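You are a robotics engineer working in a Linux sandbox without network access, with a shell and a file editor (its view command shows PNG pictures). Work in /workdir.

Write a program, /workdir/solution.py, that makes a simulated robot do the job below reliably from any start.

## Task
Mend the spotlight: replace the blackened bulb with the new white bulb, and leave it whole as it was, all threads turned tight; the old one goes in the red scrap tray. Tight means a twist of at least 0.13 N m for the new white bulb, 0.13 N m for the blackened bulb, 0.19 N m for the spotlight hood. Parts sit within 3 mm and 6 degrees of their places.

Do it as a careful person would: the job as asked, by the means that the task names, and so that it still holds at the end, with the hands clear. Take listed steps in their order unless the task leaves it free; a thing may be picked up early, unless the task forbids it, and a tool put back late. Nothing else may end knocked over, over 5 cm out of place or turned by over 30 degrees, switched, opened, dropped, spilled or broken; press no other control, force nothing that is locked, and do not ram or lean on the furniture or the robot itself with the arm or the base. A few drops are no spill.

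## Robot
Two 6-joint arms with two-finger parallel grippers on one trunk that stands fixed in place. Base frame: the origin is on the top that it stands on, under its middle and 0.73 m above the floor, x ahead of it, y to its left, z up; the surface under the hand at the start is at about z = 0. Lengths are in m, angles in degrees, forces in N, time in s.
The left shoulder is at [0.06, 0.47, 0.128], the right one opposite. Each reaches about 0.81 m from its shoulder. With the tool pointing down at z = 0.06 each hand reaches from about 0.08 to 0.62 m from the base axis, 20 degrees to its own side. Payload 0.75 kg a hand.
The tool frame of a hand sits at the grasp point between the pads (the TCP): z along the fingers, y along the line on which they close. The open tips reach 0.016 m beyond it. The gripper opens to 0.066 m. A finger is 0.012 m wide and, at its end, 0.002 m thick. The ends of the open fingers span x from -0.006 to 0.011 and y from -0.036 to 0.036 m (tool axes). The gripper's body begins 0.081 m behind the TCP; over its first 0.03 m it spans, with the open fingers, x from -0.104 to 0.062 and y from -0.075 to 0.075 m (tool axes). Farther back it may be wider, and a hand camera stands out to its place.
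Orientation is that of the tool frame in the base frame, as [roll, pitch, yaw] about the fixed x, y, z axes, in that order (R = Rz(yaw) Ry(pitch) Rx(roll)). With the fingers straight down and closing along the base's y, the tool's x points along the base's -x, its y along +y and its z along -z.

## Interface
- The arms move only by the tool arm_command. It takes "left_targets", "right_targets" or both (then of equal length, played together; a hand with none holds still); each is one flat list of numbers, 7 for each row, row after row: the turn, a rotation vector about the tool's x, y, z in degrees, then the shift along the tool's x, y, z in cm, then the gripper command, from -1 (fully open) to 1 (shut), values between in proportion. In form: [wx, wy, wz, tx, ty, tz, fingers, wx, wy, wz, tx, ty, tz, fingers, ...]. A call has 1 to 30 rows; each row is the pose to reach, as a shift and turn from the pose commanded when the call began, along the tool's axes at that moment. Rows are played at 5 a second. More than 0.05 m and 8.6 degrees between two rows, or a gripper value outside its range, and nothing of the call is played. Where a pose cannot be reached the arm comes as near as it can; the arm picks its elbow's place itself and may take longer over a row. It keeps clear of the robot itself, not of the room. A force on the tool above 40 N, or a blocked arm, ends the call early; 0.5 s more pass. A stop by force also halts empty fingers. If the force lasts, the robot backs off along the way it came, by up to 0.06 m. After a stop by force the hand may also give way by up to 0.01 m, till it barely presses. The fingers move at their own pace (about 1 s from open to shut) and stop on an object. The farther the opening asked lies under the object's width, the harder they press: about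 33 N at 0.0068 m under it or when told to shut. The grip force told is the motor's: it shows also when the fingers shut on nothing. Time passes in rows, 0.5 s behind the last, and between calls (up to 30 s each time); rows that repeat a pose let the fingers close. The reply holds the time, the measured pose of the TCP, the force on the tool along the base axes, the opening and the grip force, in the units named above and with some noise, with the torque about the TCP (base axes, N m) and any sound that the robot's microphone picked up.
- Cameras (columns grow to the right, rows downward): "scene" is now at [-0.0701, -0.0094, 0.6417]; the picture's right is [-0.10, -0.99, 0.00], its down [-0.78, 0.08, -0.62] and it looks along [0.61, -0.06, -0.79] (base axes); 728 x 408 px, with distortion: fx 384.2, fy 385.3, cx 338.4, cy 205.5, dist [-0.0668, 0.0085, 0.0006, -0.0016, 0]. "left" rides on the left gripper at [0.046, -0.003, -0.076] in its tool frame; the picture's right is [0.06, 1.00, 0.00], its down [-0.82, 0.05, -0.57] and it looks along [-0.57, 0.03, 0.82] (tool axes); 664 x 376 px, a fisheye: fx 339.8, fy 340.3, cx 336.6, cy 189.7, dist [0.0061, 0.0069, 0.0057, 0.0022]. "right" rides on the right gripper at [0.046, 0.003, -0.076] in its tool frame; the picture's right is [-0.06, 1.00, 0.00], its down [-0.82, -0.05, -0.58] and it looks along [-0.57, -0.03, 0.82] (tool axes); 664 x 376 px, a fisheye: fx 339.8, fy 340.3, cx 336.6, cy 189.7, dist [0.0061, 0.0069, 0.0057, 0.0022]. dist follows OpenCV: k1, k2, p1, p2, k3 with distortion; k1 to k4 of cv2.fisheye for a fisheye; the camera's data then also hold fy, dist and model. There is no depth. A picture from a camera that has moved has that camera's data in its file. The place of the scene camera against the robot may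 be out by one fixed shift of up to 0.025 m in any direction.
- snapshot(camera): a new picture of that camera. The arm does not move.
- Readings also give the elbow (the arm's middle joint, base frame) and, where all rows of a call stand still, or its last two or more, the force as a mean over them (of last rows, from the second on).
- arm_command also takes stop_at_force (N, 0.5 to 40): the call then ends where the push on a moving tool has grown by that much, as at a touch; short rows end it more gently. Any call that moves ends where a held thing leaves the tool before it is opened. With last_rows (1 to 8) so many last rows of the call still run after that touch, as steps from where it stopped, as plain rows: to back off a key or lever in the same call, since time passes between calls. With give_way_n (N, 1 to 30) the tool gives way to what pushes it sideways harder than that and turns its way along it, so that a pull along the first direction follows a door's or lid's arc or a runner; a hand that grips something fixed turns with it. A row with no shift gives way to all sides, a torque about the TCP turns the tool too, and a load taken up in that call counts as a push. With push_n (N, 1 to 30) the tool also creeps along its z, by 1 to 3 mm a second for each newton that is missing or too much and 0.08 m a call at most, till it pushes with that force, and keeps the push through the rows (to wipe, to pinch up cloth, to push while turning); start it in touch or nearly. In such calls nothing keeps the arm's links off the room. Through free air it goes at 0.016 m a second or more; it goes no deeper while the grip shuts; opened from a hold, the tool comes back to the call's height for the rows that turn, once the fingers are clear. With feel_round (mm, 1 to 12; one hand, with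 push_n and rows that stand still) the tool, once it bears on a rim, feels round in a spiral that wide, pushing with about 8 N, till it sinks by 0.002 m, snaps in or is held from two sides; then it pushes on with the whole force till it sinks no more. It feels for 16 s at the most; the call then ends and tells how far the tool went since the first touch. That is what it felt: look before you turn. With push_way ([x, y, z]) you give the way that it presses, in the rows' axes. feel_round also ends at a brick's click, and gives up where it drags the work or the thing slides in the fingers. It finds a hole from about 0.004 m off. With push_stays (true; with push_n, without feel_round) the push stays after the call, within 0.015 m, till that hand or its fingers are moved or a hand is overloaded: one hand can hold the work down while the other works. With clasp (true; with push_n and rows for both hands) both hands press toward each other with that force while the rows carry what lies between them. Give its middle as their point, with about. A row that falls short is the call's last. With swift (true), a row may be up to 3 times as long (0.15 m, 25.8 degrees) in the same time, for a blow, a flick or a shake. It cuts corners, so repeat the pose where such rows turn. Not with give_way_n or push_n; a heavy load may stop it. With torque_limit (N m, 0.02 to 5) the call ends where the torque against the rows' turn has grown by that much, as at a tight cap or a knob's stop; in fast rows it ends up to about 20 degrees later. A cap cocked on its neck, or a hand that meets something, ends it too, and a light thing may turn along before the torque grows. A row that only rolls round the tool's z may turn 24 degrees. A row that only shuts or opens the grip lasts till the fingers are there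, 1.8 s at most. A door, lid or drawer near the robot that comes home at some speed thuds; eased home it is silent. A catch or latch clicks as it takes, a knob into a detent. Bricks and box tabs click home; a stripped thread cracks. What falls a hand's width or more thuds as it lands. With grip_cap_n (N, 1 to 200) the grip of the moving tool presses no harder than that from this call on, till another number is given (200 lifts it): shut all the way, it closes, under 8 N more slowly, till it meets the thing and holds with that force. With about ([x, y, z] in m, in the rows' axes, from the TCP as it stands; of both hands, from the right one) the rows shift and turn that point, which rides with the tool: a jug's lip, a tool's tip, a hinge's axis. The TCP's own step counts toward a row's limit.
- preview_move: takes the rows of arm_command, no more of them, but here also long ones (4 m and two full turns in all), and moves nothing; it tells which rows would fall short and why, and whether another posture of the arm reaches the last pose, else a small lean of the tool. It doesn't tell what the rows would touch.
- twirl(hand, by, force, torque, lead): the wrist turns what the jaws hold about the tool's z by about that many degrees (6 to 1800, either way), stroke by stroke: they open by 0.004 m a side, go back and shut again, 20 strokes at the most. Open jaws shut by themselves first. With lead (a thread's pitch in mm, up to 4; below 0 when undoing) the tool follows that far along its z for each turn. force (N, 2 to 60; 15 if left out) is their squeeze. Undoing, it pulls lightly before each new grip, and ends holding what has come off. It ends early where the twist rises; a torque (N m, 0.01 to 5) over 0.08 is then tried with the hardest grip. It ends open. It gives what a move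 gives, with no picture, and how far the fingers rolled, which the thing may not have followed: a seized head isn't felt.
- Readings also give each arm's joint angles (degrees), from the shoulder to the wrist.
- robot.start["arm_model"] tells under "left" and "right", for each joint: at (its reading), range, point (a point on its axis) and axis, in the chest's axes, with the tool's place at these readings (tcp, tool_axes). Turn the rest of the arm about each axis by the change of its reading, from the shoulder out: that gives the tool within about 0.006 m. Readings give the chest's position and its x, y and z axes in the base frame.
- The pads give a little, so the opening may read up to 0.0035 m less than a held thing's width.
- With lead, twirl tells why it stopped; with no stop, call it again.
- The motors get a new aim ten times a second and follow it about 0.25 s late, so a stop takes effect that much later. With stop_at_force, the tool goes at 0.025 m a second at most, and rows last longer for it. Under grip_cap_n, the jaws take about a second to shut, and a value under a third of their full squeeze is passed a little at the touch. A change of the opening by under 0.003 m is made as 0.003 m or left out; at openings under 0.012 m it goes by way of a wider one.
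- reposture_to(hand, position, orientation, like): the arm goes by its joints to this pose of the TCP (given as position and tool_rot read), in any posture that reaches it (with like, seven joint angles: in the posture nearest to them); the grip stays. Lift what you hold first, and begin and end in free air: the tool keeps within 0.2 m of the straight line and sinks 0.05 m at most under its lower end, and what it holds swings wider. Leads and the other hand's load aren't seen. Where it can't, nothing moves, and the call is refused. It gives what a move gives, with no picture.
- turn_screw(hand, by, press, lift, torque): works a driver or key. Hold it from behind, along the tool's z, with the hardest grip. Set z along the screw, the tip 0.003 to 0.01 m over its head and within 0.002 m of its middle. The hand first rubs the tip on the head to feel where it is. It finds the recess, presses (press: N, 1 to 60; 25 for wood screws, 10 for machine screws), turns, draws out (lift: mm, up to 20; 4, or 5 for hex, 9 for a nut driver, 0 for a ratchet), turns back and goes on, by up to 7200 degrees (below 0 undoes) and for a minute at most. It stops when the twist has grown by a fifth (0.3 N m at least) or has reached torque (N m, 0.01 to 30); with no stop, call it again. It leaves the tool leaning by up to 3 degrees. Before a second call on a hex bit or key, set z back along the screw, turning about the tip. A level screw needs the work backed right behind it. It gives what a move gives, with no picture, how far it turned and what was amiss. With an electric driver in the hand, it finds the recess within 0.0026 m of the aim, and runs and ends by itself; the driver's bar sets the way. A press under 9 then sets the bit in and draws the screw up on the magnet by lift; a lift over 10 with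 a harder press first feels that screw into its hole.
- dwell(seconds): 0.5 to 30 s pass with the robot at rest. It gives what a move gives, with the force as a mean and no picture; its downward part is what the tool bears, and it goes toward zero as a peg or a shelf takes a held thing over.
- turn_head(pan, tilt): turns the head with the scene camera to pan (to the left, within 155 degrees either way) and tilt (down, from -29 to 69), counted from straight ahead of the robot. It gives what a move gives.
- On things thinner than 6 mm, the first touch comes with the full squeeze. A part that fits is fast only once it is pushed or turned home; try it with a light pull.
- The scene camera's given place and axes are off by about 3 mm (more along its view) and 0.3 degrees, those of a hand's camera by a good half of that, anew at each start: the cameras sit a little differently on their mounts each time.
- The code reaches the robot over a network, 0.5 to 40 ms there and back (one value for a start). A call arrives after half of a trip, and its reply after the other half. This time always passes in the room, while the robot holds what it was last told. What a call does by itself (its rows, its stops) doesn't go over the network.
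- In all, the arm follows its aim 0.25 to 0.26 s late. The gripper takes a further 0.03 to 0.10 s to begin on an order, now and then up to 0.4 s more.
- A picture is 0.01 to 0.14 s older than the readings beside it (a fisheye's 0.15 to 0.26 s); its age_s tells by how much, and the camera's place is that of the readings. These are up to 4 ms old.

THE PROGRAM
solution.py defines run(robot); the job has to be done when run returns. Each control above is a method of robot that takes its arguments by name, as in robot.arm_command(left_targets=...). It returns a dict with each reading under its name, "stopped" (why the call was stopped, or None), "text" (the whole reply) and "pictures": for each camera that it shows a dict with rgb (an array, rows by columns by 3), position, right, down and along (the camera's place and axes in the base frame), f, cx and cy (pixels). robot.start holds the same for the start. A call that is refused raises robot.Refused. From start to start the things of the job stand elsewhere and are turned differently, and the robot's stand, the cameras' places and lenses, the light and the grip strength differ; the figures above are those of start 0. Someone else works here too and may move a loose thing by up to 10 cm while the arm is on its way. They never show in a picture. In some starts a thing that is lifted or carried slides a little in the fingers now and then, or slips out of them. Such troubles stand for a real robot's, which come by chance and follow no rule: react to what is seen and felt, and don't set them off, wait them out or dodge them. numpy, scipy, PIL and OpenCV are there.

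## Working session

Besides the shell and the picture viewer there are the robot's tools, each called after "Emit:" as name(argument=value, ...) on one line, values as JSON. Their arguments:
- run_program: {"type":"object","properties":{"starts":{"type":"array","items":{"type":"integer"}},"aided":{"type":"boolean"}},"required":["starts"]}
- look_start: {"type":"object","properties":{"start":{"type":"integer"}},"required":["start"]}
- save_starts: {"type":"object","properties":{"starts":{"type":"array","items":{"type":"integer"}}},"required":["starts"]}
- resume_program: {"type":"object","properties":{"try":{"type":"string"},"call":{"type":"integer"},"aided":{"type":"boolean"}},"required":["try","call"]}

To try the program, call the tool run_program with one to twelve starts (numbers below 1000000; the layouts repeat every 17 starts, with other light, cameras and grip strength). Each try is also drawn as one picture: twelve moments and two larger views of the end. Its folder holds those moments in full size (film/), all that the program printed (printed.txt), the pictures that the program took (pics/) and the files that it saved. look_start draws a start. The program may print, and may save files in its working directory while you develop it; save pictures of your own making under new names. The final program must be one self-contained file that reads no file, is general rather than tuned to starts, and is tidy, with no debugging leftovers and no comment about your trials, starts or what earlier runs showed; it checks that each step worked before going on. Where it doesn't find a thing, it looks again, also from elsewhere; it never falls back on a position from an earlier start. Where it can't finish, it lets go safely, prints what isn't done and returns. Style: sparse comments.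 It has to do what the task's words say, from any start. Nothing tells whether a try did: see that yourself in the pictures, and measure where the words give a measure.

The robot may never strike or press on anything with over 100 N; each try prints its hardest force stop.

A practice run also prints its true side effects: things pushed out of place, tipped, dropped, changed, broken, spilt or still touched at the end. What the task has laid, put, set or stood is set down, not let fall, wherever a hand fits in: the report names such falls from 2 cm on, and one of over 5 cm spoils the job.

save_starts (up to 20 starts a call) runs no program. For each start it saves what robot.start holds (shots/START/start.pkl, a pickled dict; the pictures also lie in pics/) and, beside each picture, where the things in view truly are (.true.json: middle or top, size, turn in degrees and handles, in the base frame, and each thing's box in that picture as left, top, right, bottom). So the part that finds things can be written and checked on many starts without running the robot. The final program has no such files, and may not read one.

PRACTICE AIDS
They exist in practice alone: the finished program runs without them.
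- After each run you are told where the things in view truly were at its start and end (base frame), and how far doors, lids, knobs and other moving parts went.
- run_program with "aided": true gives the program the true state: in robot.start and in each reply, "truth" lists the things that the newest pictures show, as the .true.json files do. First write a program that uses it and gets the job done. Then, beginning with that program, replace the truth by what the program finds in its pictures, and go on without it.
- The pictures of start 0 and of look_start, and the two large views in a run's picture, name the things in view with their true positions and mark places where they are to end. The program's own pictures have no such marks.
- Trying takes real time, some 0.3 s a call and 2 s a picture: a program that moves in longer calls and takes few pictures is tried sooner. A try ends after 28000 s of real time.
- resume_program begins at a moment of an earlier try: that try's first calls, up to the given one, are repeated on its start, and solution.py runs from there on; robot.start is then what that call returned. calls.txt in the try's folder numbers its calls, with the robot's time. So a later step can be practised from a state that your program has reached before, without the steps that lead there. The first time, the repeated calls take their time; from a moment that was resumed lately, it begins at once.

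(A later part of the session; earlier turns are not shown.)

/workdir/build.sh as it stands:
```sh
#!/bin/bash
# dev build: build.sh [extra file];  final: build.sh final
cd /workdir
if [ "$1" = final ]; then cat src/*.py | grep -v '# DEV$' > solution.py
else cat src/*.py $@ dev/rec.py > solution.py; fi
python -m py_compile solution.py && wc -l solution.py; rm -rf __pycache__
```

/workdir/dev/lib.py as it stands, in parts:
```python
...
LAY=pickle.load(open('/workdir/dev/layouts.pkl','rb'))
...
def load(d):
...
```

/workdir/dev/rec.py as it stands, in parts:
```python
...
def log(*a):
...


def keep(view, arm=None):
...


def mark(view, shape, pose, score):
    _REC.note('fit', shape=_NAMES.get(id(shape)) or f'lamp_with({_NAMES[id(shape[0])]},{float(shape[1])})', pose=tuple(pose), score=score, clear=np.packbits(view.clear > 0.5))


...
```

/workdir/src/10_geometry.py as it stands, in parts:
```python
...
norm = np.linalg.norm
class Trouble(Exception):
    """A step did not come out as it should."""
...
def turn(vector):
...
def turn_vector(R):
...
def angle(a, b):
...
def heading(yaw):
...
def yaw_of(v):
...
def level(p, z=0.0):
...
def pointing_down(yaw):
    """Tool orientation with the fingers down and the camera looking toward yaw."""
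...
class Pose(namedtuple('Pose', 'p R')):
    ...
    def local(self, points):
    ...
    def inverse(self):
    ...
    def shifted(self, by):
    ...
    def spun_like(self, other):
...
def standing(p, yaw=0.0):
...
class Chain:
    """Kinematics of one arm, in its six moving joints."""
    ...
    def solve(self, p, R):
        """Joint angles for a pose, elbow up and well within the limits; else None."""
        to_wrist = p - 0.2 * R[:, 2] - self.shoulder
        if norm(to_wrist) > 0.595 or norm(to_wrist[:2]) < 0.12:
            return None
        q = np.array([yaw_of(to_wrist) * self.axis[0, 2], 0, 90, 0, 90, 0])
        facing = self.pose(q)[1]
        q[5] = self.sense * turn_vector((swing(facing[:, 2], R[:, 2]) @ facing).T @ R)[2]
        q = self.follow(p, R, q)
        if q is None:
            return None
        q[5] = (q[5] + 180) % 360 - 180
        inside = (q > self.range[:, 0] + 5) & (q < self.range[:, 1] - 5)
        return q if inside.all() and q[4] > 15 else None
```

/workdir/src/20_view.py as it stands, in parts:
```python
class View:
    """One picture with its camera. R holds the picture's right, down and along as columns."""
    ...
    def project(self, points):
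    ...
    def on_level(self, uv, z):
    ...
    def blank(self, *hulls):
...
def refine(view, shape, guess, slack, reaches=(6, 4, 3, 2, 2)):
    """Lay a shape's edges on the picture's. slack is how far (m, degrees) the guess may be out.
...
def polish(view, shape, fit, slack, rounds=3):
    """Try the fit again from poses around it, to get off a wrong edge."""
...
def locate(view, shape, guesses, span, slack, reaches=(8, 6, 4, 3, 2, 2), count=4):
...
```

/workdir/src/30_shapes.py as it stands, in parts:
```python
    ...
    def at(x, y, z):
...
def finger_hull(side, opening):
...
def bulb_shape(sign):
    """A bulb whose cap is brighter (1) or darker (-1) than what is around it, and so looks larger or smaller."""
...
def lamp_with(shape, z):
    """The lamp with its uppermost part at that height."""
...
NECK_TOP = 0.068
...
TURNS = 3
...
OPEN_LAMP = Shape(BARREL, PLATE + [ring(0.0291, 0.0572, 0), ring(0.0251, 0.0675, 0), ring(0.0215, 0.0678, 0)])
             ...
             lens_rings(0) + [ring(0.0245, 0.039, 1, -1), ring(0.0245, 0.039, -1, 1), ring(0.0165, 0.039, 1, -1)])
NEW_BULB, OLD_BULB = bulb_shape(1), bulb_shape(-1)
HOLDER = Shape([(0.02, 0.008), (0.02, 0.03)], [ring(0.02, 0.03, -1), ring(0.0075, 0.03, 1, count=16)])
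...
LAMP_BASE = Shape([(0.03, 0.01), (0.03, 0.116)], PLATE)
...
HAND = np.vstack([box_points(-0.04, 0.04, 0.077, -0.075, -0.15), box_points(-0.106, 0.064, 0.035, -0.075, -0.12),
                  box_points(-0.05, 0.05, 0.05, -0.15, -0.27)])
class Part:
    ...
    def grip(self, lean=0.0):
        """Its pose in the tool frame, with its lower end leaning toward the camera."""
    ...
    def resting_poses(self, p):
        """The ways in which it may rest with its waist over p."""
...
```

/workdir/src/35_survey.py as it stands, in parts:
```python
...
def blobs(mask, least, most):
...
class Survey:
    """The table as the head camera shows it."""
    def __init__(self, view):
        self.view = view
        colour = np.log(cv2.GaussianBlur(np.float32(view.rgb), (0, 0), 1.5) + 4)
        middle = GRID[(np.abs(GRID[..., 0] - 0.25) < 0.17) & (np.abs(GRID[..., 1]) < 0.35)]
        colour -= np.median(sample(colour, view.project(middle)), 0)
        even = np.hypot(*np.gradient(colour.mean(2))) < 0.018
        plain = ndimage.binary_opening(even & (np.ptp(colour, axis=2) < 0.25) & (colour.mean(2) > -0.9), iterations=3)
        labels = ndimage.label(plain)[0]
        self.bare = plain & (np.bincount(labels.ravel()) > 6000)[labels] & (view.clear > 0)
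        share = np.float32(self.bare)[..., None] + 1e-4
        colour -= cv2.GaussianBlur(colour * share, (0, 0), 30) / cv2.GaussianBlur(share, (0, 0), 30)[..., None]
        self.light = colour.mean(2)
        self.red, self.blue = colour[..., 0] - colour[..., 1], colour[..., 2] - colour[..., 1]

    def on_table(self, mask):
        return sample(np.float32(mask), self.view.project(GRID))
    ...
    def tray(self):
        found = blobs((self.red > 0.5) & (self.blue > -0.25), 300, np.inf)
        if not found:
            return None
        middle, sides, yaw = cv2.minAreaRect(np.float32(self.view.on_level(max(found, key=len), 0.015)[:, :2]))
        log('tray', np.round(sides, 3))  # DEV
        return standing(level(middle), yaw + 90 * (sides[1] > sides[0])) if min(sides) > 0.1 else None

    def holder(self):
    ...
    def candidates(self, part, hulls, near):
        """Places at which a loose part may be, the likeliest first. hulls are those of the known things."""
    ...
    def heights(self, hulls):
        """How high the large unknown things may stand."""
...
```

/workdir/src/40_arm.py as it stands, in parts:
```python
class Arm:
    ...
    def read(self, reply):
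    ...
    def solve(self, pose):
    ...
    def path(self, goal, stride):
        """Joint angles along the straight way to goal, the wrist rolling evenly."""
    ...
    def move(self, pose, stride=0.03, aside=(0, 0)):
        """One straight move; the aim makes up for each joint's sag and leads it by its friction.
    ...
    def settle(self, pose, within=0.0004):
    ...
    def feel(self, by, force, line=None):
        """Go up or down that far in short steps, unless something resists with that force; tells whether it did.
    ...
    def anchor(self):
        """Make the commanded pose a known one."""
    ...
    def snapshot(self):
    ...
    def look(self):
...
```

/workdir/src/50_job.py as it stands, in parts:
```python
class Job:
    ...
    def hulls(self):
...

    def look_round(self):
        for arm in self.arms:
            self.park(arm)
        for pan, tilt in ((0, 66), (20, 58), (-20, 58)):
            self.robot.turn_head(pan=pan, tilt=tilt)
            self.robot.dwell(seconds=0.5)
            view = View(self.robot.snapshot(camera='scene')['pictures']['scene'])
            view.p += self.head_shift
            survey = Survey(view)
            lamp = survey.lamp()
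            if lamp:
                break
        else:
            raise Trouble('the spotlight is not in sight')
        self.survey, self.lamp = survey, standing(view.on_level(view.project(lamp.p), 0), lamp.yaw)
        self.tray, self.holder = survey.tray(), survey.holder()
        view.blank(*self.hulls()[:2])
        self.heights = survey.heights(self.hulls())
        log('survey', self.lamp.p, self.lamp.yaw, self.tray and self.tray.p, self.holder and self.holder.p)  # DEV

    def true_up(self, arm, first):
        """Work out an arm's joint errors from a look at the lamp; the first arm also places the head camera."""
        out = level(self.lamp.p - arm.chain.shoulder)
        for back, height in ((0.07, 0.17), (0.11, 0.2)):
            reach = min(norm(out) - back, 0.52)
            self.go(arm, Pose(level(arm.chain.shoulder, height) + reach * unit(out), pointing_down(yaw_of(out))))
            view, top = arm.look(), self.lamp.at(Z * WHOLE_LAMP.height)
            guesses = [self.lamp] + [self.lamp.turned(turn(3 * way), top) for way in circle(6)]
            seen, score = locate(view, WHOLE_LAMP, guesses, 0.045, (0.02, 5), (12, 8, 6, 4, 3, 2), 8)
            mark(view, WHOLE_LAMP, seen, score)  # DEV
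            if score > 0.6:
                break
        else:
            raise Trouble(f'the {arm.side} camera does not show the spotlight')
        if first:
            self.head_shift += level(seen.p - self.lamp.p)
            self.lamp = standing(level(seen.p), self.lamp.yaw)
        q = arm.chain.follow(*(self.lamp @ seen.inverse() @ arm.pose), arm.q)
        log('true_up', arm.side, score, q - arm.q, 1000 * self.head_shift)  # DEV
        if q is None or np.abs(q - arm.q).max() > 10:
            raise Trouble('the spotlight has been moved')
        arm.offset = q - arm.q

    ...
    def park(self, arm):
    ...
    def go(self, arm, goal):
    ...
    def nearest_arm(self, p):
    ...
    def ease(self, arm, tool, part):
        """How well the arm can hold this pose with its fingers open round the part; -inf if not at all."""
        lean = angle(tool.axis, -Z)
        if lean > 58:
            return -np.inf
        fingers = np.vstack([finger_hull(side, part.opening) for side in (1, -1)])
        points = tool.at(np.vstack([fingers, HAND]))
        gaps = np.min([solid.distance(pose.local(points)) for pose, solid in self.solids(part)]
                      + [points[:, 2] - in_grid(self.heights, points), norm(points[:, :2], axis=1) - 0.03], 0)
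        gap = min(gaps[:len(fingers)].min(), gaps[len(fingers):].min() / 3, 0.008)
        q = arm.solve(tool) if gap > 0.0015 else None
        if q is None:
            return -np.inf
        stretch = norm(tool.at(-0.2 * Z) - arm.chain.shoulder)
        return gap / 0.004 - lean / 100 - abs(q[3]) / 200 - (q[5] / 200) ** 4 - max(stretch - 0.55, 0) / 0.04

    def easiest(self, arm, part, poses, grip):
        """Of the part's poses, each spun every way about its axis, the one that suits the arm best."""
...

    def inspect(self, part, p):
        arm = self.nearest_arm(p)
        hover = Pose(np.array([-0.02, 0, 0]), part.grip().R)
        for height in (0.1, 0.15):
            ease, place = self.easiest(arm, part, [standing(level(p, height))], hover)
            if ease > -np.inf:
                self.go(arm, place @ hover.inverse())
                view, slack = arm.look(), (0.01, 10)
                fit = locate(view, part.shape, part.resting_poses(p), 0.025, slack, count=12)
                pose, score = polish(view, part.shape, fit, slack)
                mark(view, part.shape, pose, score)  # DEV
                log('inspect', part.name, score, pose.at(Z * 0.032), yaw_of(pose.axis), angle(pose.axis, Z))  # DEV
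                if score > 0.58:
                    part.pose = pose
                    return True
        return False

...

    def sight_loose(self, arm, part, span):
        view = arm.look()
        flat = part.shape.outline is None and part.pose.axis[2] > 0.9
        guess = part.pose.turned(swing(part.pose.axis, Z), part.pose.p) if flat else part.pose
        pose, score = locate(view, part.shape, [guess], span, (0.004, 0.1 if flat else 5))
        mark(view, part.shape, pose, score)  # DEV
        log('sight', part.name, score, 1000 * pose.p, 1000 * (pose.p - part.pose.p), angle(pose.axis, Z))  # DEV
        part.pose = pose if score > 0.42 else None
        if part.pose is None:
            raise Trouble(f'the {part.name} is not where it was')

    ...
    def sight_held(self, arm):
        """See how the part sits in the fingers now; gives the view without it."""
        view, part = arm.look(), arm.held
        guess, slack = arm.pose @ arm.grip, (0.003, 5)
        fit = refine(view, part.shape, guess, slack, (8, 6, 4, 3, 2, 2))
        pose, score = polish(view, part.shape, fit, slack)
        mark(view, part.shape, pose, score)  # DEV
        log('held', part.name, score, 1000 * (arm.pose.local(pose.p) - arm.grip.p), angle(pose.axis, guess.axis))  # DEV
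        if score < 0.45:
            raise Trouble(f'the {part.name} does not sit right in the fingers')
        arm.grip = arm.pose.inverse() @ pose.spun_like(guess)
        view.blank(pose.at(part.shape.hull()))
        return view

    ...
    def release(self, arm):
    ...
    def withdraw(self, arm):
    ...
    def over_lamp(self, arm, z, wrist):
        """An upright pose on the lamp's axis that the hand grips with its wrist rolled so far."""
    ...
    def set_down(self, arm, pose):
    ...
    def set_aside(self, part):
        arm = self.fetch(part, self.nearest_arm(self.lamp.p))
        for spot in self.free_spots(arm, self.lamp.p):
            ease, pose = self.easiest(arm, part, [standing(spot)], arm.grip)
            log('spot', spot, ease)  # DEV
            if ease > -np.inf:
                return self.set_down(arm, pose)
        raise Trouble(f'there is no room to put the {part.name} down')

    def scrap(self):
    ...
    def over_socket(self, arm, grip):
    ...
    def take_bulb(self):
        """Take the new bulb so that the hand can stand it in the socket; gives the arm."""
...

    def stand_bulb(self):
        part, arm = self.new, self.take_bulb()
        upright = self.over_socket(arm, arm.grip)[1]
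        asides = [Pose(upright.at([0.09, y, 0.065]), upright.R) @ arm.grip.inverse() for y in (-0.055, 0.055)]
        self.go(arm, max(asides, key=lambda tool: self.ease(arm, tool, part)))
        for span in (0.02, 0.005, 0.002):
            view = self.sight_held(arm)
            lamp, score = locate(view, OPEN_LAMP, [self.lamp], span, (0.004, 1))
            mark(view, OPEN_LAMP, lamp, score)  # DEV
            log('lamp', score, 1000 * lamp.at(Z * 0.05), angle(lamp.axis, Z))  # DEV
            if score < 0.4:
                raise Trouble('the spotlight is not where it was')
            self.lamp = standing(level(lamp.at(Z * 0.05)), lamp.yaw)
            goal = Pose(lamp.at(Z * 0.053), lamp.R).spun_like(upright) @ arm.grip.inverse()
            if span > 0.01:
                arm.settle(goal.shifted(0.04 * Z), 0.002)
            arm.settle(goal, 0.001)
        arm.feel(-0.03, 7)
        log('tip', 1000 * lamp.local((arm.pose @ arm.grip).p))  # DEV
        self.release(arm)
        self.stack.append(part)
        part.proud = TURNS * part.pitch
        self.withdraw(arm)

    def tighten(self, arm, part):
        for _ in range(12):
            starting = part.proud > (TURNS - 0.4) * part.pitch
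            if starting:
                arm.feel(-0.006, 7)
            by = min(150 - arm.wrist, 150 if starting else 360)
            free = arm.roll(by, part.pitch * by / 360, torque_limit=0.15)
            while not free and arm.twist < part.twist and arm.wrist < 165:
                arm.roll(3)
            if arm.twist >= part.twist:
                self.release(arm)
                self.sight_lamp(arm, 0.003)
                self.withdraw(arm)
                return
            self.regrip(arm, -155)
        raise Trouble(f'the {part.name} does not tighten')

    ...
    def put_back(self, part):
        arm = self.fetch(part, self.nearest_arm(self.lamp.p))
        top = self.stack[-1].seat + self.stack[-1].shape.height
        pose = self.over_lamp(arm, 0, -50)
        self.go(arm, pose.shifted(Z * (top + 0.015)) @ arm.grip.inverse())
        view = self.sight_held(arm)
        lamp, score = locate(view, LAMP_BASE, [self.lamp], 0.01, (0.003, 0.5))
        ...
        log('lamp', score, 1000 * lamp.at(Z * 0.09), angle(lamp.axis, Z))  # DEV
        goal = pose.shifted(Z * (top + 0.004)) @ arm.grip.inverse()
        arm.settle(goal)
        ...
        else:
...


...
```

View /workdir/runs/021_start10/film.png

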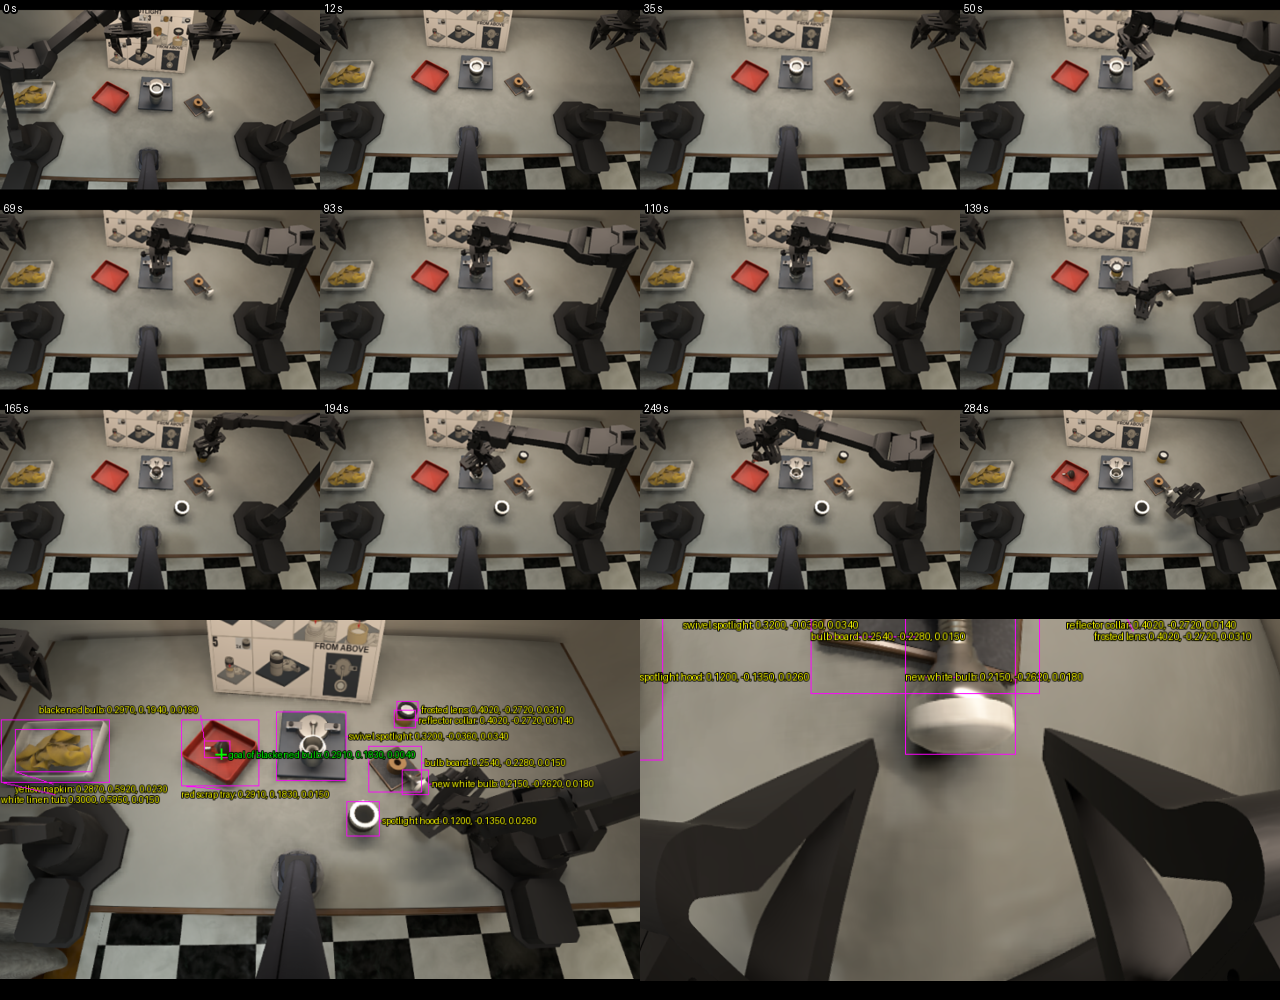

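```bash
cd /workdir/dev && python fits.py 021_start1:25 26 020_start10:34 36 cols=2 scale=1
```

```text
(no output)
```

View /workdir/pics/a.png

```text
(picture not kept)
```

```bash
cd /workdir/dev && python - <<'E'
from lib import *
print(LAY[5] if isinstance(LAY,(list,dict)) else type(LAY))
L=load('/workdir/runs/021_start5'); 
for t in L[0][2]['truth']:
    if 'bulb' in t['name']: print(t)
E
grep -h "inspect\|pick\|survey\|spot\|handy" ../runs/021_*/log.txt ../runs/020_start10/log.txt | cut -c1-200
```

```text
{'swivel spotlight': {'name': 'swivel spotlight', 'centre': [0.311, -0.023, 0.034], 'size': [0.16, 0.19, 0.068], 'yaw': -96.0, 'tilt': 0, 'foot_top_z': [0.0, 0.068], 'box': [46, -129, 278, 124]}, 'frosted lens': {'name': 'frosted lens', 'centre': [0.266, -0.019, 0.099], 'size': [0.049, 0.049, 0.017], 'yaw': -96.0, 'tilt': 0, 'foot_top_z': [0.09, 0.107], 'box': [77, -83, 152, -3]}, 'new white bulb': {'name': 'new white bulb', 'centre': [0.301, -0.199, 0.015], 'size': [0.039, 0.039, 0.064], 'yaw': -110.0, 'tilt': 73, 'foot_top_z': [-0.019, 0.049], 'box': [3, -14, 58, 66]}, 'spotlight hood': {'name': 'spotlight hood', 'centre': [0.266, -0.019, 0.086], 'size': [0.058, 0.057, 0.051], 'yaw': -96.0, 'tilt': 0, 'foot_top_z': [0.06, 0.111], 'box': [53, -114, 203, 21]}, 'dud tray': {'name': 'dud tray', 'top': [0.288, 0.179, 0.004], 'size': [0.134, 0.114], 'yaw': -70.0}, 'red scrap tray': {'name': 'red scrap tray', 'centre': [0.288, 0.179, 0.015], 'size': [0.14, 0.12, 0.03], 'yaw': -70.0, 'tilt': 0, 'foot_top_z': [0.0, 0.03], 'box': [302, -119, 510, 73]}, 'leaflet': {'name': 'leaflet', 'centre': [0.573, -0.023, 0.133], 'size': [0.42, 0.193, 0.265], 'yaw': -99.0, 'tilt': 0, 'foot_top_z': [0.0, 0.265], 'box': [26, 132, 409, 466]}, 'bulb board': {'name': 'bulb board', 'centre':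 [0.208, -0.236, 0.015], 'size': [0.09, 0.09, 0.03], 'yaw': -69.0, 'tilt': 0, 'foot_top_z': [0.0, 0.03], 'box': [-42, -143, 81, 22]}}
{'name': 'new white bulb', 'centre': [0.301, -0.199, 0.015], 'size': [0.039, 0.039, 0.064], 'yaw': -110.0, 'tilt': 73, 'foot_top_z': [-0.019, 0.049]}
{'name': 'bulb board', 'centre': [0.208, -0.236, 0.015], 'size': [0.09, 0.09, 0.03], 'yaw': -69.0, 'tilt': 0, 'foot_top_z': [0.0, 0.03]}
c11 p2 t12 survey [ 0.143 -0.059  0.   ] 0.2253 [0.31  0.211 0.   ] [ 0.293 -0.259  0.   ]
c26 p5 t41 survey [ 0.108 -0.045  0.   ] 0.2058 [0.275 0.225 0.   ] [ 0.258 -0.245  0.   ]
c30 p6 t49 inspect new bulb 0.7211 [ 0.21  -0.242  0.02 ] 138.2 83.34
c84 p11 t125 spot [ 0.325 -0.045  0.   ] 1.992
c112 p14 t160 spot [ 0.06 -0.24  0.  ] 1.992
c201 p22 t286 pick new bulb right 54 [-inf -inf -inf -inf -inf -inf -inf -0.1464 0.3627 0.6787]
c11 p2 t12 survey [ 0.296 -0.031  0.   ] -4.075 [0.312 0.186 0.   ] [ 0.272 -0.229  0.   ]
c23 p5 t36 survey [ 0.282 -0.032  0.   ] -4.062 [0.298 0.185 0.   ] [ 0.258 -0.23   0.   ]
c27 p6 t43 inspect new bulb 0.6034 [ 0.218 -0.26   0.019] -142.9 83.5
c93 p11 t125 spot [ 0.125 -0.13   0.   ] 1.993
c118 p14 t157 spot [ 0.405 -0.275  0.   ] 1.993
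c203 p22 t270 pick new bulb right 54 [-inf -inf -inf -inf -inf -inf -inf -inf -inf -0.7165]
c210 p23 t284 CRASH Trouble('the right arm was stopped: out of reach') stand_bulb:1184 take_bulb:1175 pick_up:1085 grasp:996 close_in:980 move:691
c11 p2 t12 survey [ 0.253 -0.011  0.   ] -5.989 [0.274 0.19  0.   ] [ 0.193 -0.229  0.   ]
c24 p5 t37 survey [ 0.26  -0.017 -0.   ] -6.013 [0.282 0.184 0.   ] [ 0.201 -0.235  0.   ]
c28 p6 t45 inspect new bulb 0.7707 [ 0.299 -0.196  0.014] -12.98 72.51
c87 p11 t123 spot [ 0.09  -0.145  0.   ] 1.994
c112 p14 t154 spot [ 0.31  -0.335  0.   ] 1.994
c206 p23 t278 pick new bulb right 54 [-inf -inf -inf -inf -inf -inf -inf -inf -inf -0.5435]
c11 p2 t12 survey [ 0.296 -0.031  0.   ] -4.034 [0.313 0.186 0.   ] [ 0.272 -0.229  0.   ]
c23 p5 t36 survey [ 0.282 -0.032  0.   ] -4.06 [0.299 0.185 0.   ] [ 0.258 -0.23   0.   ]
c27 p6 t43 inspect new bulb 0.4384 [ 0.186 -0.284  0.017] 36.41 87.99
c32 p7 t47 inspect new bulb 0.4472 [ 0.183 -0.286  0.023] 36.9 93.68
c37 p8 t53 survey [ 0.282 -0.032 -0.   ] -4.057 [0.298 0.185 0.   ] [ 0.258 -0.23   0.   ]
c41 p9 t60 inspect new bulb 0.4409 [ 0.187 -0.282  0.015] 35.06 84.91
c46 p10 t65 inspect new bulb 0.5987 [ 0.217 -0.261  0.021] -143.2 84.92
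c102 p16 t139 spot [ 0.125 -0.12   0.   ] 1.994
c135 p19 t178 spot [ 0.405 -0.28   0.   ] 1.994
c234 p27 t300 pick new bulb left 30 [-inf -inf -inf -inf -inf -inf -inf -inf -inf -inf]
c234 p27 t300 pick new bulb right -80 [-inf -inf -inf -inf -inf -inf -inf -inf 1.49 1.576 1.477 1.721 1.918 1.897]
c246 p29 t318 handy [0.115 0.13  0.   ] 4.262 160
c270 p31 t352 inspect new bulb 0.7131 [0.133 0.121 0.014] 159.2 72.86
c270 p31 t352 pick new bulb left 42 [0.5433 1.576 1.592 1.168 0.929 -inf -inf -inf -inf -inf]
```

```bash
cd /workdir && python - <<'E'
def sub(p,a,b,new):
    s=open(p).read(); i=s.index(a); j=s.index(b,i) if b else len(s); open(p,'w').write(s[:i]+new+s[j:])
def rep(p,a,b):
    s=open(p).read(); assert s.count(a)==1,(a,s.count(a)); open(p,'w').write(s.replace(a,b))
open('dev/ed.py','w').write('''def sub(p,a,b,new):
    p='/workdir/src/'+p; s=open(p).read(); assert s.count(a)==1,(a,s.count(a)); i=s.index(a); j=s.index(b,i+1) if b else len(s); open(p,'w').write(s[:i]+new+s[j:])
def rep(p,a,b):
    p='/workdir/src/'+p; s=open(p).read(); assert s.count(a)==1,(a,s.count(a)); open(p,'w').write(s.replace(a,b))
G,V,S,U,A,J='10_geometry.py','20_view.py','30_shapes.py','35_survey.py','40_arm.py','50_job.py'
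''')
import sys; sys.path.insert(0,'dev')
from ed import *
rep(G,'norm(to_wrist[:2]) < 0.12','norm(to_wrist[:2]) < 0.12 or norm(to_wrist) < 0.19')
rep(S,'NEW_BULB, OLD_BULB = bulb_shape(1), bulb_shape(-1)','NEW_BULB, OLD_BULB, SHADED_BULB = bulb_shape(1), bulb_shape(-1), bulb_shape(0)')
rep(U,'''        self.red, self.blue = colour[..., 0] - colour[..., 1], colour[..., 2] - colour[..., 1]
''','''        self.red, self.blue = colour[..., 0] - colour[..., 1], colour[..., 2] - colour[..., 1]
        self.scarlet = (self.red > 0.5) & (self.blue > -0.25)
''')
rep(U,'blobs((self.red > 0.5) & (self.blue > -0.25), 300, np.inf)','blobs(self.scarlet, 300, np.inf)')

sub(J,'    def look_round(self):','    def true_up(','''    def glance(self):
        self.robot.dwell(seconds=0.5)
        view = View(self.robot.snapshot(camera='scene')['pictures']['scene'])
        view.p += self.head_shift
        keep(view)  # DEV
        return Survey(view)

    def look_round(self):
        for arm in self.arms:
            self.park(arm)
        for pan, tilt in ((0, 66), (20, 58), (-20, 58)):
            self.robot.turn_head(pan=pan, tilt=tilt)
            survey = self.glance()
            lamp, tray, view = survey.lamp(), survey.tray(), survey.view
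            if lamp and tray:
                break
        else:
            raise Trouble('the spotlight or the tray is not in sight')
        self.lamp = standing(view.on_level(view.project(lamp.p), 0), lamp.yaw)
        self.survey, self.tray, self.holder = survey, tray, survey.holder()
        view.blank(*self.hulls()[:2])
        self.heights = survey.heights(self.hulls())
        log('survey', self.lamp.p, self.lamp.yaw, self.tray.p, self.holder and self.holder.p)  # DEV

''')

sub(J,'    def inspect(self, part, p):','    def sight_loose(','''    def hover(self, arm, part, p, aside=0.0):
        """Hold the hand upright over p, or that far beside it; tells whether it can."""
        ways = [Pose(np.array([-0.02, y, 0]), part.grip().R) for y in {aside, -aside}]
        plans = [(*self.easiest(arm, part, [standing(p)], way), way) for way in ways]
        ease, place, way = max(plans, key=lambda plan: plan[0])
        if ease > -np.inf:
            self.go(arm, place @ way.inverse())
        return ease > -np.inf

    def inspect(self, part, p):
        arm = self.nearest_arm(p)
        for height in (0.1, 0.15):
            if self.hover(arm, part, level(p, height)):
                view, slack = arm.look(), (0.01, 10)
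                fit = locate(view, part.shape, part.resting_poses(p), 0.025, slack, count=12)
                pose, score = polish(view, part.shape, fit, slack)
                mark(view, part.shape, pose, score)  # DEV
                log('inspect', part.name, score, pose.at(Z * 0.032), yaw_of(pose.axis), angle(pose.axis, Z))  # DEV
                if score > 0.55:
                    part.pose = pose
                    return True
        return False

    def find(self, part):
        for again in (False, True):
            if again:
                self.look_round()
            for p in self.survey.candidates(part, self.hulls(), (self.holder or self.lamp).p)[:1 + 3 * again]:
                if self.inspect(part, p):
                    return
        raise Trouble(f'the {part.name} is not in sight')

    def lamp_shape(self):
        return lamp_with(self.stack[-1].shape, self.stack[-1].seat + self.stack[-1].proud) if self.stack else OPEN_LAMP

    def lies_on_lamp(self, part):
        arm = self.nearest_arm(self.lamp.p)
        self.hover(arm, part, level(self.lamp.p, 0.16))
        view = arm.look()
        shapes = lamp_with(part.shape, part.seat + TURNS * part.pitch), self.lamp_shape()
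        with_it, without = (locate(view, shape, [self.lamp], 0.015, (0.004, 1))[1] for shape in shapes)
        log('on lamp', part.name, with_it, without)  # DEV
        return with_it > without

    def sight_lamp_past(self, arm, shape, span):
        """See where the lamp is, looking past the held part."""
        view = self.sight_held(arm)
        lamp, score = locate(view, shape, [self.lamp], span, (0.004, 0.7))
        mark(view, shape, lamp, score)  # DEV
        log('lamp', score, 1000 * lamp.at(Z * NECK_TOP), 1000 * self.lamp.p, angle(lamp.axis, Z))  # DEV
        if score < 0.4:
            raise Trouble('the spotlight is not where it was')
        return lamp

    def approach_lamp(self, arm):
        """Carry the held part to the lamp, and see that this still stands in its place."""
        self.hover(arm, arm.held, level(self.lamp.p, arm.CRUISE), 0.1)
        seen = self.sight_lamp_past(arm, self.lamp_shape(), 0.02)
        if norm(level(seen.at(Z * NECK_TOP) - self.lamp.p)) > 0.005:
            self.lamp = standing(level(seen.at(Z * NECK_TOP)), seen.yaw)

''')
rep(J,'''        guess, slack = arm.pose @ arm.grip, (0.003, 5)
        fit = refine(view, part.shape, guess, slack, (8, 6, 4, 3, 2, 2))
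        pose, score = polish(view, part.shape, fit, slack)
        mark(view, part.shape, pose, score)  # DEV
''','''        guess, slack = arm.pose @ arm.grip, (0.003, 5)
        shape = SHADED_BULB if part.shape.outline else part.shape
        pose, score = polish(view, shape, refine(view, shape, guess, slack, (8, 6, 4, 3, 2, 2)), slack)
        mark(view, shape, pose, score)  # DEV
''')
rep(J,'''        self.set_down(arm, pose)
        arm.look()
''','''        self.set_down(arm, pose)
''')
sub(J,'    def stand_bulb(self):','    def tighten(','''    def stand_bulb(self):
        part, arm = self.new, self.take_bulb()
        self.approach_lamp(arm)
        upright = self.over_socket(arm, arm.grip)[1]
        self.go(arm, upright.shifted(0.06 * Z) @ arm.grip.inverse())
        arm.settle(upright.shifted(0.05 * Z) @ arm.grip.inverse(), 0.003)
        arm.settle(upright.shifted(0.02 * Z) @ arm.grip.inverse(), 0.003)
        for span, height in ((0.007, 0.053), (0.002, 0.048)):
            lamp = self.sight_lamp_past(arm, OPEN_LAMP, span)
            goal = Pose(lamp.at(Z * height), lamp.R).spun_like(upright) @ arm.grip.inverse()
            arm.settle(goal, 0.001)
        arm.feel(-0.03, 7)
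        log('tip', 1000 * lamp.local((arm.pose @ arm.grip).p))  # DEV
        self.release(arm)
        self.stack.append(part)
        part.proud = TURNS * part.pitch
        self.withdraw(arm)

''')
sub(J,"        top = self.stack[-1].seat + self.stack[-1].shape.height\n",'        goal = pose.shifted(Z * (top + 0.004))','''        self.approach_lamp(arm)
        top = self.stack[-1].seat + self.stack[-1].shape.height
        pose = self.over_lamp(arm, 0, -50)
        self.go(arm, pose.shifted(Z * (top + 0.015)) @ arm.grip.inverse())
        self.sight_lamp_past(arm, LAMP_BASE, 0.01)
''')
E
sed -i 's/shape=_NAMES.get(id(shape)) or f/shape=_NAMES.get(id(shape)) or ("OPEN_LAMP" if isinstance(shape, Shape) else None) or f/' dev/rec.py; ./build.sh
python - <<'E'
import sys; sys.path.insert(0,'/workdir/dev')
from lib import *
L=load('/workdir/runs/021_start10'); st=L[0][2]; c=Chain(st['arm_model']['right'],np.array(st['chest position']))
P=c.pose(np.array([94.6, -12.6, 151.0, -50.2, 54.6, -95.9])); w=P.at(-0.2*Z)-c.shoulder; print(w,norm(w),norm(w[:2]))
E
```

```text
1380 solution.py
[-0.0155  0.1912  0.0817] 0.20847445679977003 0.1917914759164049
```

```bash
cd /workdir && cat > dev/x4.py <<'E'

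def run(robot):
    job = Job(robot)
    L, R = job.arms
    job.park(L); job.park(R); R.anchor()
    R.move(Pose(np.array([0.27, -0.2, 0.17]), pointing_down(50)))
    rng = np.random.default_rng(0); out = []
    while len(out) < 700:
        p = level(R.chain.shoulder, rng.uniform(0.02, 0.19)) + heading(rng.uniform(0, 100)) * rng.uniform(0.13, 0.62) 
        lean = rng.uniform(0, 58) if len(out) % 4 else 0
        pose = Pose(p, turn(heading(rng.uniform(0, 360)) * lean) @ pointing_down(50 + rng.uniform(-170, 170)))
        q = R.chain.solve(*pose)
        if q is None: continue
        p0, R0 = R.chain.pose(R.aim)
        row = [float(x) for x in np.r_[turn_vector(R0.T @ pose.R), 100 * R0.T @ (pose.p - p0), -1]]
        try: r = robot.preview_move(right_targets=row)['text']
        except robot.Refused as e: r = 'REFUSED ' + str(e)
        out.append((q, tuple(pose), r))
    pickle.dump(out, open('prev.pkl', 'wb'))
E
./build.sh dev/x4.py
```

```text
1399 solution.py
```

Emit:
run_program(starts=[10], aided=true)

```text
start 10: the program ran to its end; ended at 18 s after 704 calls; force stops 0; side effects: none; picture: runs/022_start10/film.png
truly, at the start (base frame, m): swivel spotlight middle [0.321, -0.035, 0.034], turned -93.0 degrees; frosted lens middle [0.276, -0.032, 0.099], turned -93.0 degrees; new white bulb middle [0.215, -0.262, 0.018], turned 46.0 degrees; spotlight hood middle [0.276, -0.032, 0.086], turned -93.0 degrees; dud tray top [0.291, 0.182, 0.004], turned -121.0 degrees; red scrap tray middle [0.291, 0.182, 0.015], turned -121.0 degrees; bulb board middle [0.254, -0.228, 0.015], turned -60.0 degrees; leaflet middle [0.565, 0.008, 0.133], turned -96.0 degrees
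truly, at the end (base frame, m): swivel spotlight middle [0.321, -0.035, 0.034], turned -93.0 degrees; frosted lens middle [0.276, -0.032, 0.099], turned -93.0 degrees; new white bulb middle [0.215, -0.262, 0.018], turned 46.0 degrees; spotlight hood middle [0.276, -0.032, 0.086], turned -93.0 degrees; dud tray top [0.291, 0.182, 0.004], turned -121.0 degrees; bulb board middle [0.254, -0.228, 0.015], turned -60.0 degrees; yellow napkin middle [0.287, 0.592, 0.023], its own corners [[0.274, 0.602, 0.007], [0.323, 0.527, 0.005], [0.292, 0.556, 0.046], [0.3, 0.644, 0.005]], 15% lying open; white linen tub middle [0.3, 0.595, 0.015], turned -90.0 degrees; leaflet middle [0.565, 0.008, 0.133], turned -96.0 degrees; red scrap tray middle [0.291, 0.182, 0.015], turned -121.0 degrees
```

```bash
cd /workdir/dev && python - <<'E'
from lib import *
import re,collections
O=pickle.load(open('/workdir/runs/022_start10/prev.pkl','rb'))
print(collections.Counter(re.sub(r'[-\d.]+','#',r)[:260] for _,_,r in O).most_common(8))
L=load('/workdir/runs/021_start10'); st=L[0][2]; c=Chain(st['arm_model']['right'],np.array(st['chest position']))
n=0
for q,P,r in O:
    if 'short' in r and 'body' in r:
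        P=Pose(*P); w=P.at(-0.2*Z)-c.shoulder; n+=1
        if n<40: print(q.round(),P.p.round(2),round(norm(w),3),round(norm(w[:2]),3),round(norm((P.p-c.shoulder)[:2]),3),round(angle(P.axis,-Z)),re.findall(r'short by [\d.]+',r))
print(n)
E
```

```text
[('every row is in reach', 622), ('right hand would fall short: row # (row #: joint # at its end (# is at the shoulder); short by # m and # degrees; another posture of the arm reaches the last pose)', 33), ("right hand would fall short: row # (row #: the arm would meet the robot's body; short by # m and # degrees; no clear posture reaches the last pose from here)", 20), ("right hand would fall short: row # (row #: the arm would meet the robot's body; short by # m and # degrees; no clear posture reaches the last pose from here; it does with the tool turned by [#, #, #] degrees about the base axes)", 19), ("right hand would fall short: row # (row #: the arm would meet the robot's body; short by # m and # degrees; another posture of the arm reaches the last pose)", 5), ('right hand would fall short: row # (row #: joint # at its end (# is at the shoulder); short by # m and # degrees; no clear posture reaches the last pose from here)', 1)]
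[ 92.  22. 105. -34.  19. -74.] [0.08 0.06 0.05] 0.415 0.407 0.528 39 ['short by 0.091']
[  7. -35. 154.   0.  61.  62.] [ 0.2  -0.45  0.06] 0.194 0.139 0.139 0 ['short by 0.04']
[ 96.  13.  83.  -0.  84. -67.] [ 0.02 -0.05  0.17] 0.491 0.426 0.426 0 ['short by 0.043']
[ 88.  40.  73.  11. 117. -49.] [ 0.04 -0.11  0.07] 0.519 0.514 0.362 52 ['short by 0.029']
[ 66. -23. 152.   1.  61.  57.] [ 0.11 -0.35  0.04] 0.201 0.17 0.133 11 ['short by 0.032']
[ 94.  34.  88. -25. 103. -50.] [ 0.12 -0.12  0.06] 0.476 0.472 0.351 51 ['short by 0.032']
[ 84. -39. 150.   0.  69.  68.] [ 0.08 -0.33  0.09] 0.215 0.137 0.137 0 ['short by 0.008']
[101.  39.  70.  -7.  68. 136.] [-0.02  0.05  0.03] 0.529 0.52 0.531 7 ['short by 0.121']
[ 14.  10. 136.  14.  87.  34.] [ 0.17 -0.39  0.05] 0.283 0.28 0.136 54 ['short by 0.027']
[ 98. -22. 154.   0.  48. 145.] [ 0.04 -0.3   0.03] 0.194 0.167 0.167 0 ['short by 0.022']
[102.  13.  88.  -8. 101. -14.] [ 0.02 -0.13  0.16] 0.474 0.42 0.346 24 ['short by 0.029']
[ 98.  14. 107.  -1.  51.  79.] [ 0.01 -0.06  0.05] 0.405 0.385 0.412 8 ['short by 0.032']
[106.  17. 109. -24.  51.  76.] [ 0.01 -0.06  0.03] 0.398 0.387 0.411 19 ['short by 0.047']
[103.  40.  66. -31.  53. 116.] [0.   0.14 0.07] 0.539 0.527 0.612 35 ['short by 0.119']
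[100.  33.  70.  -2.  93. -52.] [-0.01 -0.02  0.08] 0.528 0.506 0.451 16 ['short by 0.082']
[  48.  -36.  152.   -0.   64. -109.] [ 0.16 -0.36  0.08] 0.206 0.143 0.143 0 ['short by 0.016']
[93. 47. 57. -5. 79. 47.] [0.05 0.07 0.02] 0.558 0.55 0.542 5 ['short by 0.036']
[  95.   20.  103.    5.   59. -120.] [ 0.01 -0.07  0.03] 0.422 0.411 0.405 5 ['short by 0.043']
[109.  19.  85. -21.  90. -79.] [-0.   -0.07  0.14] 0.483 0.444 0.403 26 ['short by 0.097']
[ 99.  16.  96.  -3.  90. -21.] [ 0.02 -0.13  0.1 ] 0.449 0.419 0.347 22 ['short by 0.038']
[100.  22.  84.   0.  73.  68.] [-0.02 -0.02  0.1 ] 0.487 0.457 0.457 0 ['short by 0.079']
[  98.   28.   81.   -0.   71. -114.] [-0.01  0.    0.07] 0.496 0.476 0.476 0 ['short by 0.112']
[ 100.   41.   55.   -0.   84. -164.] [-0.03  0.06  0.08] 0.561 0.539 0.539 0 ['short by 0.117']
[ 80. -28. 155.   2.  52. 139.] [ 0.08 -0.31  0.04] 0.191 0.152 0.158 2 ['short by 0.011']
[ 57. -27. 155. -16.  58. 118.] [ 0.18 -0.38  0.05] 0.191 0.154 0.148 14 ['short by 0.028']
[101.  12. 104.  -9.  61. 127.] [ 0.01 -0.07  0.08] 0.417 0.389 0.4 8 ['short by 0.004']
[101.  34.  57. -22.  89.  36.] [0.03 0.05 0.15] 0.559 0.518 0.523 22 ['short by 0.014']
[92. 32. 83.  0. 65. 41.] [0.04 0.01 0.02] 0.492 0.482 0.482 0 ['short by 0.074']
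[  3.   1. 134.   2.  91. -16.] [ 0.19 -0.46  0.07] 0.29 0.277 0.133 46 ['short by 0.004']
[104.  24. 104. -70.  56.  47.] [0.1  0.02 0.08] 0.418 0.413 0.492 55 ['short by 0.051']
[ 97.  24.  89.  -0.  67. -45.] [ 0.01 -0.02  0.06] 0.472 0.453 0.453 0 ['short by 0.064']
[ 95.  27.  87.   0.  66. 130.] [ 0.02 -0.01  0.05] 0.478 0.463 0.463 0 ['short by 0.052']
[ 35. -34. 153.  -0.  62. -45.] [ 0.18 -0.39  0.07] 0.201 0.144 0.144 0 ['short by 0.014']
[ 98.  42.  46. -37.  94. -52.] [0.1  0.08 0.16] 0.578 0.545 0.551 37 ['short by 0.008']
[98. 23. 80.  0. 78.  0.] [-0.   -0.01  0.12] 0.501 0.463 0.463 0 ['short by 0.06']
[ 96.  41.  57.   4.  66. 140.] [-0.01  0.12  0.08] 0.559 0.539 0.593 16 ['short by 0.1']
[ 99. -36. 153.  -0.  63. -45.] [ 0.04 -0.33  0.07] 0.197 0.137 0.137 0 ['short by 0.034']
[  31.  -39.  151.   -0.   68. -130.] [ 0.18 -0.4   0.09] 0.208 0.135 0.135 0 ['short by 0.021']
[ 84. -24. 153.   0.  51. 129.] [ 0.08 -0.31  0.04] 0.197 0.164 0.164 0 ['short by 0.011']
44
```

```bash
cd /workdir/dev && python - <<'E'
from lib import *
O=pickle.load(open('/workdir/runs/022_start10/prev.pkl','rb'))
L=load('/workdir/runs/021_start10'); st=L[0][2]; c=Chain(st['arm_model']['right'],np.array(st['chest position']))
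bad=[];ok=[]
for q,P,r in O:
    P=Pose(*P); w=P.at(-0.2*Z)-c.shoulder
    pts=P.at(np.vstack([HAND,finger_hull(1,.066),finger_hull(-1,.066)]))
    row=(norm(w),norm((P.p-c.shoulder)[:2]),norm(pts[:,:2],axis=1).min(),q[0],P.p[0],P.p[2],P.at(-.2*Z)[0])
    if 'body' in r: bad.append(row)
    elif 'every' in r: ok.append(row)
    elif 'no clear' in r: print(q.round(),r)
bad=np.array(bad); ok=np.array(ok); np.set_printoptions(precision=3,suppress=True)
b=bad[(bad[:,0]>.225)&(bad[:,1]>.15)]; print(b[np.argsort(-b[:,2])][:8])
print(np.sort(ok[:,2])[:30]); print(np.sort(ok[:,0])[:30])
E
```

```text
[  92.   17.   92.    4.   67. -160.] right hand would fall short: row 1 (row 1: joint 6 at its end (1 is at the shoulder); short by 0.036 m and 20.0 degrees; no clear posture reaches the last pose from here)
[[  0.558   0.542   0.018  93.061   0.048   0.021   0.031]
 [  0.483   0.403   0.008 109.272  -0.003   0.14   -0.086]
 [  0.566   0.527   0.008  93.937   0.024   0.135   0.024]
 [  0.491   0.426   0.007  96.056   0.015   0.173   0.015]
 [  0.487   0.457   0.007  99.945  -0.019   0.096  -0.019]
 [  0.496   0.476   0.007  98.07   -0.007   0.065  -0.007]
 [  0.496   0.468   0.007  94.914   0.02    0.092   0.02 ]
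 [  0.476   0.351   0.006  94.272   0.117   0.062   0.025]]
[0.001 0.002 0.002 0.003 0.003 0.004 0.005 0.005 0.006 0.006 0.007 0.008 0.008 0.016 0.02  0.025 0.033 0.033 0.034 0.034 0.036 0.038 0.038 0.041 0.045 0.046 0.047 0.047
 0.049 0.052]
[0.191 0.195 0.196 0.196 0.202 0.204 0.21  0.216 0.217 0.218 0.221 0.222 0.223 0.224 0.225 0.226 0.227 0.228 0.228 0.229 0.23  0.231 0.233 0.234 0.235 0.235 0.236 0.237
 0.238 0.24 ]
```

```bash
cd /workdir && python - <<'E'
import sys; sys.path.insert(0,'dev')
from ed import *
rep(G,'norm(to_wrist[:2]) < 0.12 or norm(to_wrist) < 0.19','norm(to_wrist[:2]) < 0.12')
rep(J,'''        if q is None:
            return -np.inf
        stretch = norm(tool.at(-0.2 * Z) - arm.chain.shoulder)
''','''        stretch = norm(tool.at(-0.2 * Z) - arm.chain.shoulder)
        if q is None or not (0.24 < stretch < 0.585 and 22 < q[4] < 117):
            return -np.inf
''')
E
./build.sh
```

```text
1380 solution.py
```

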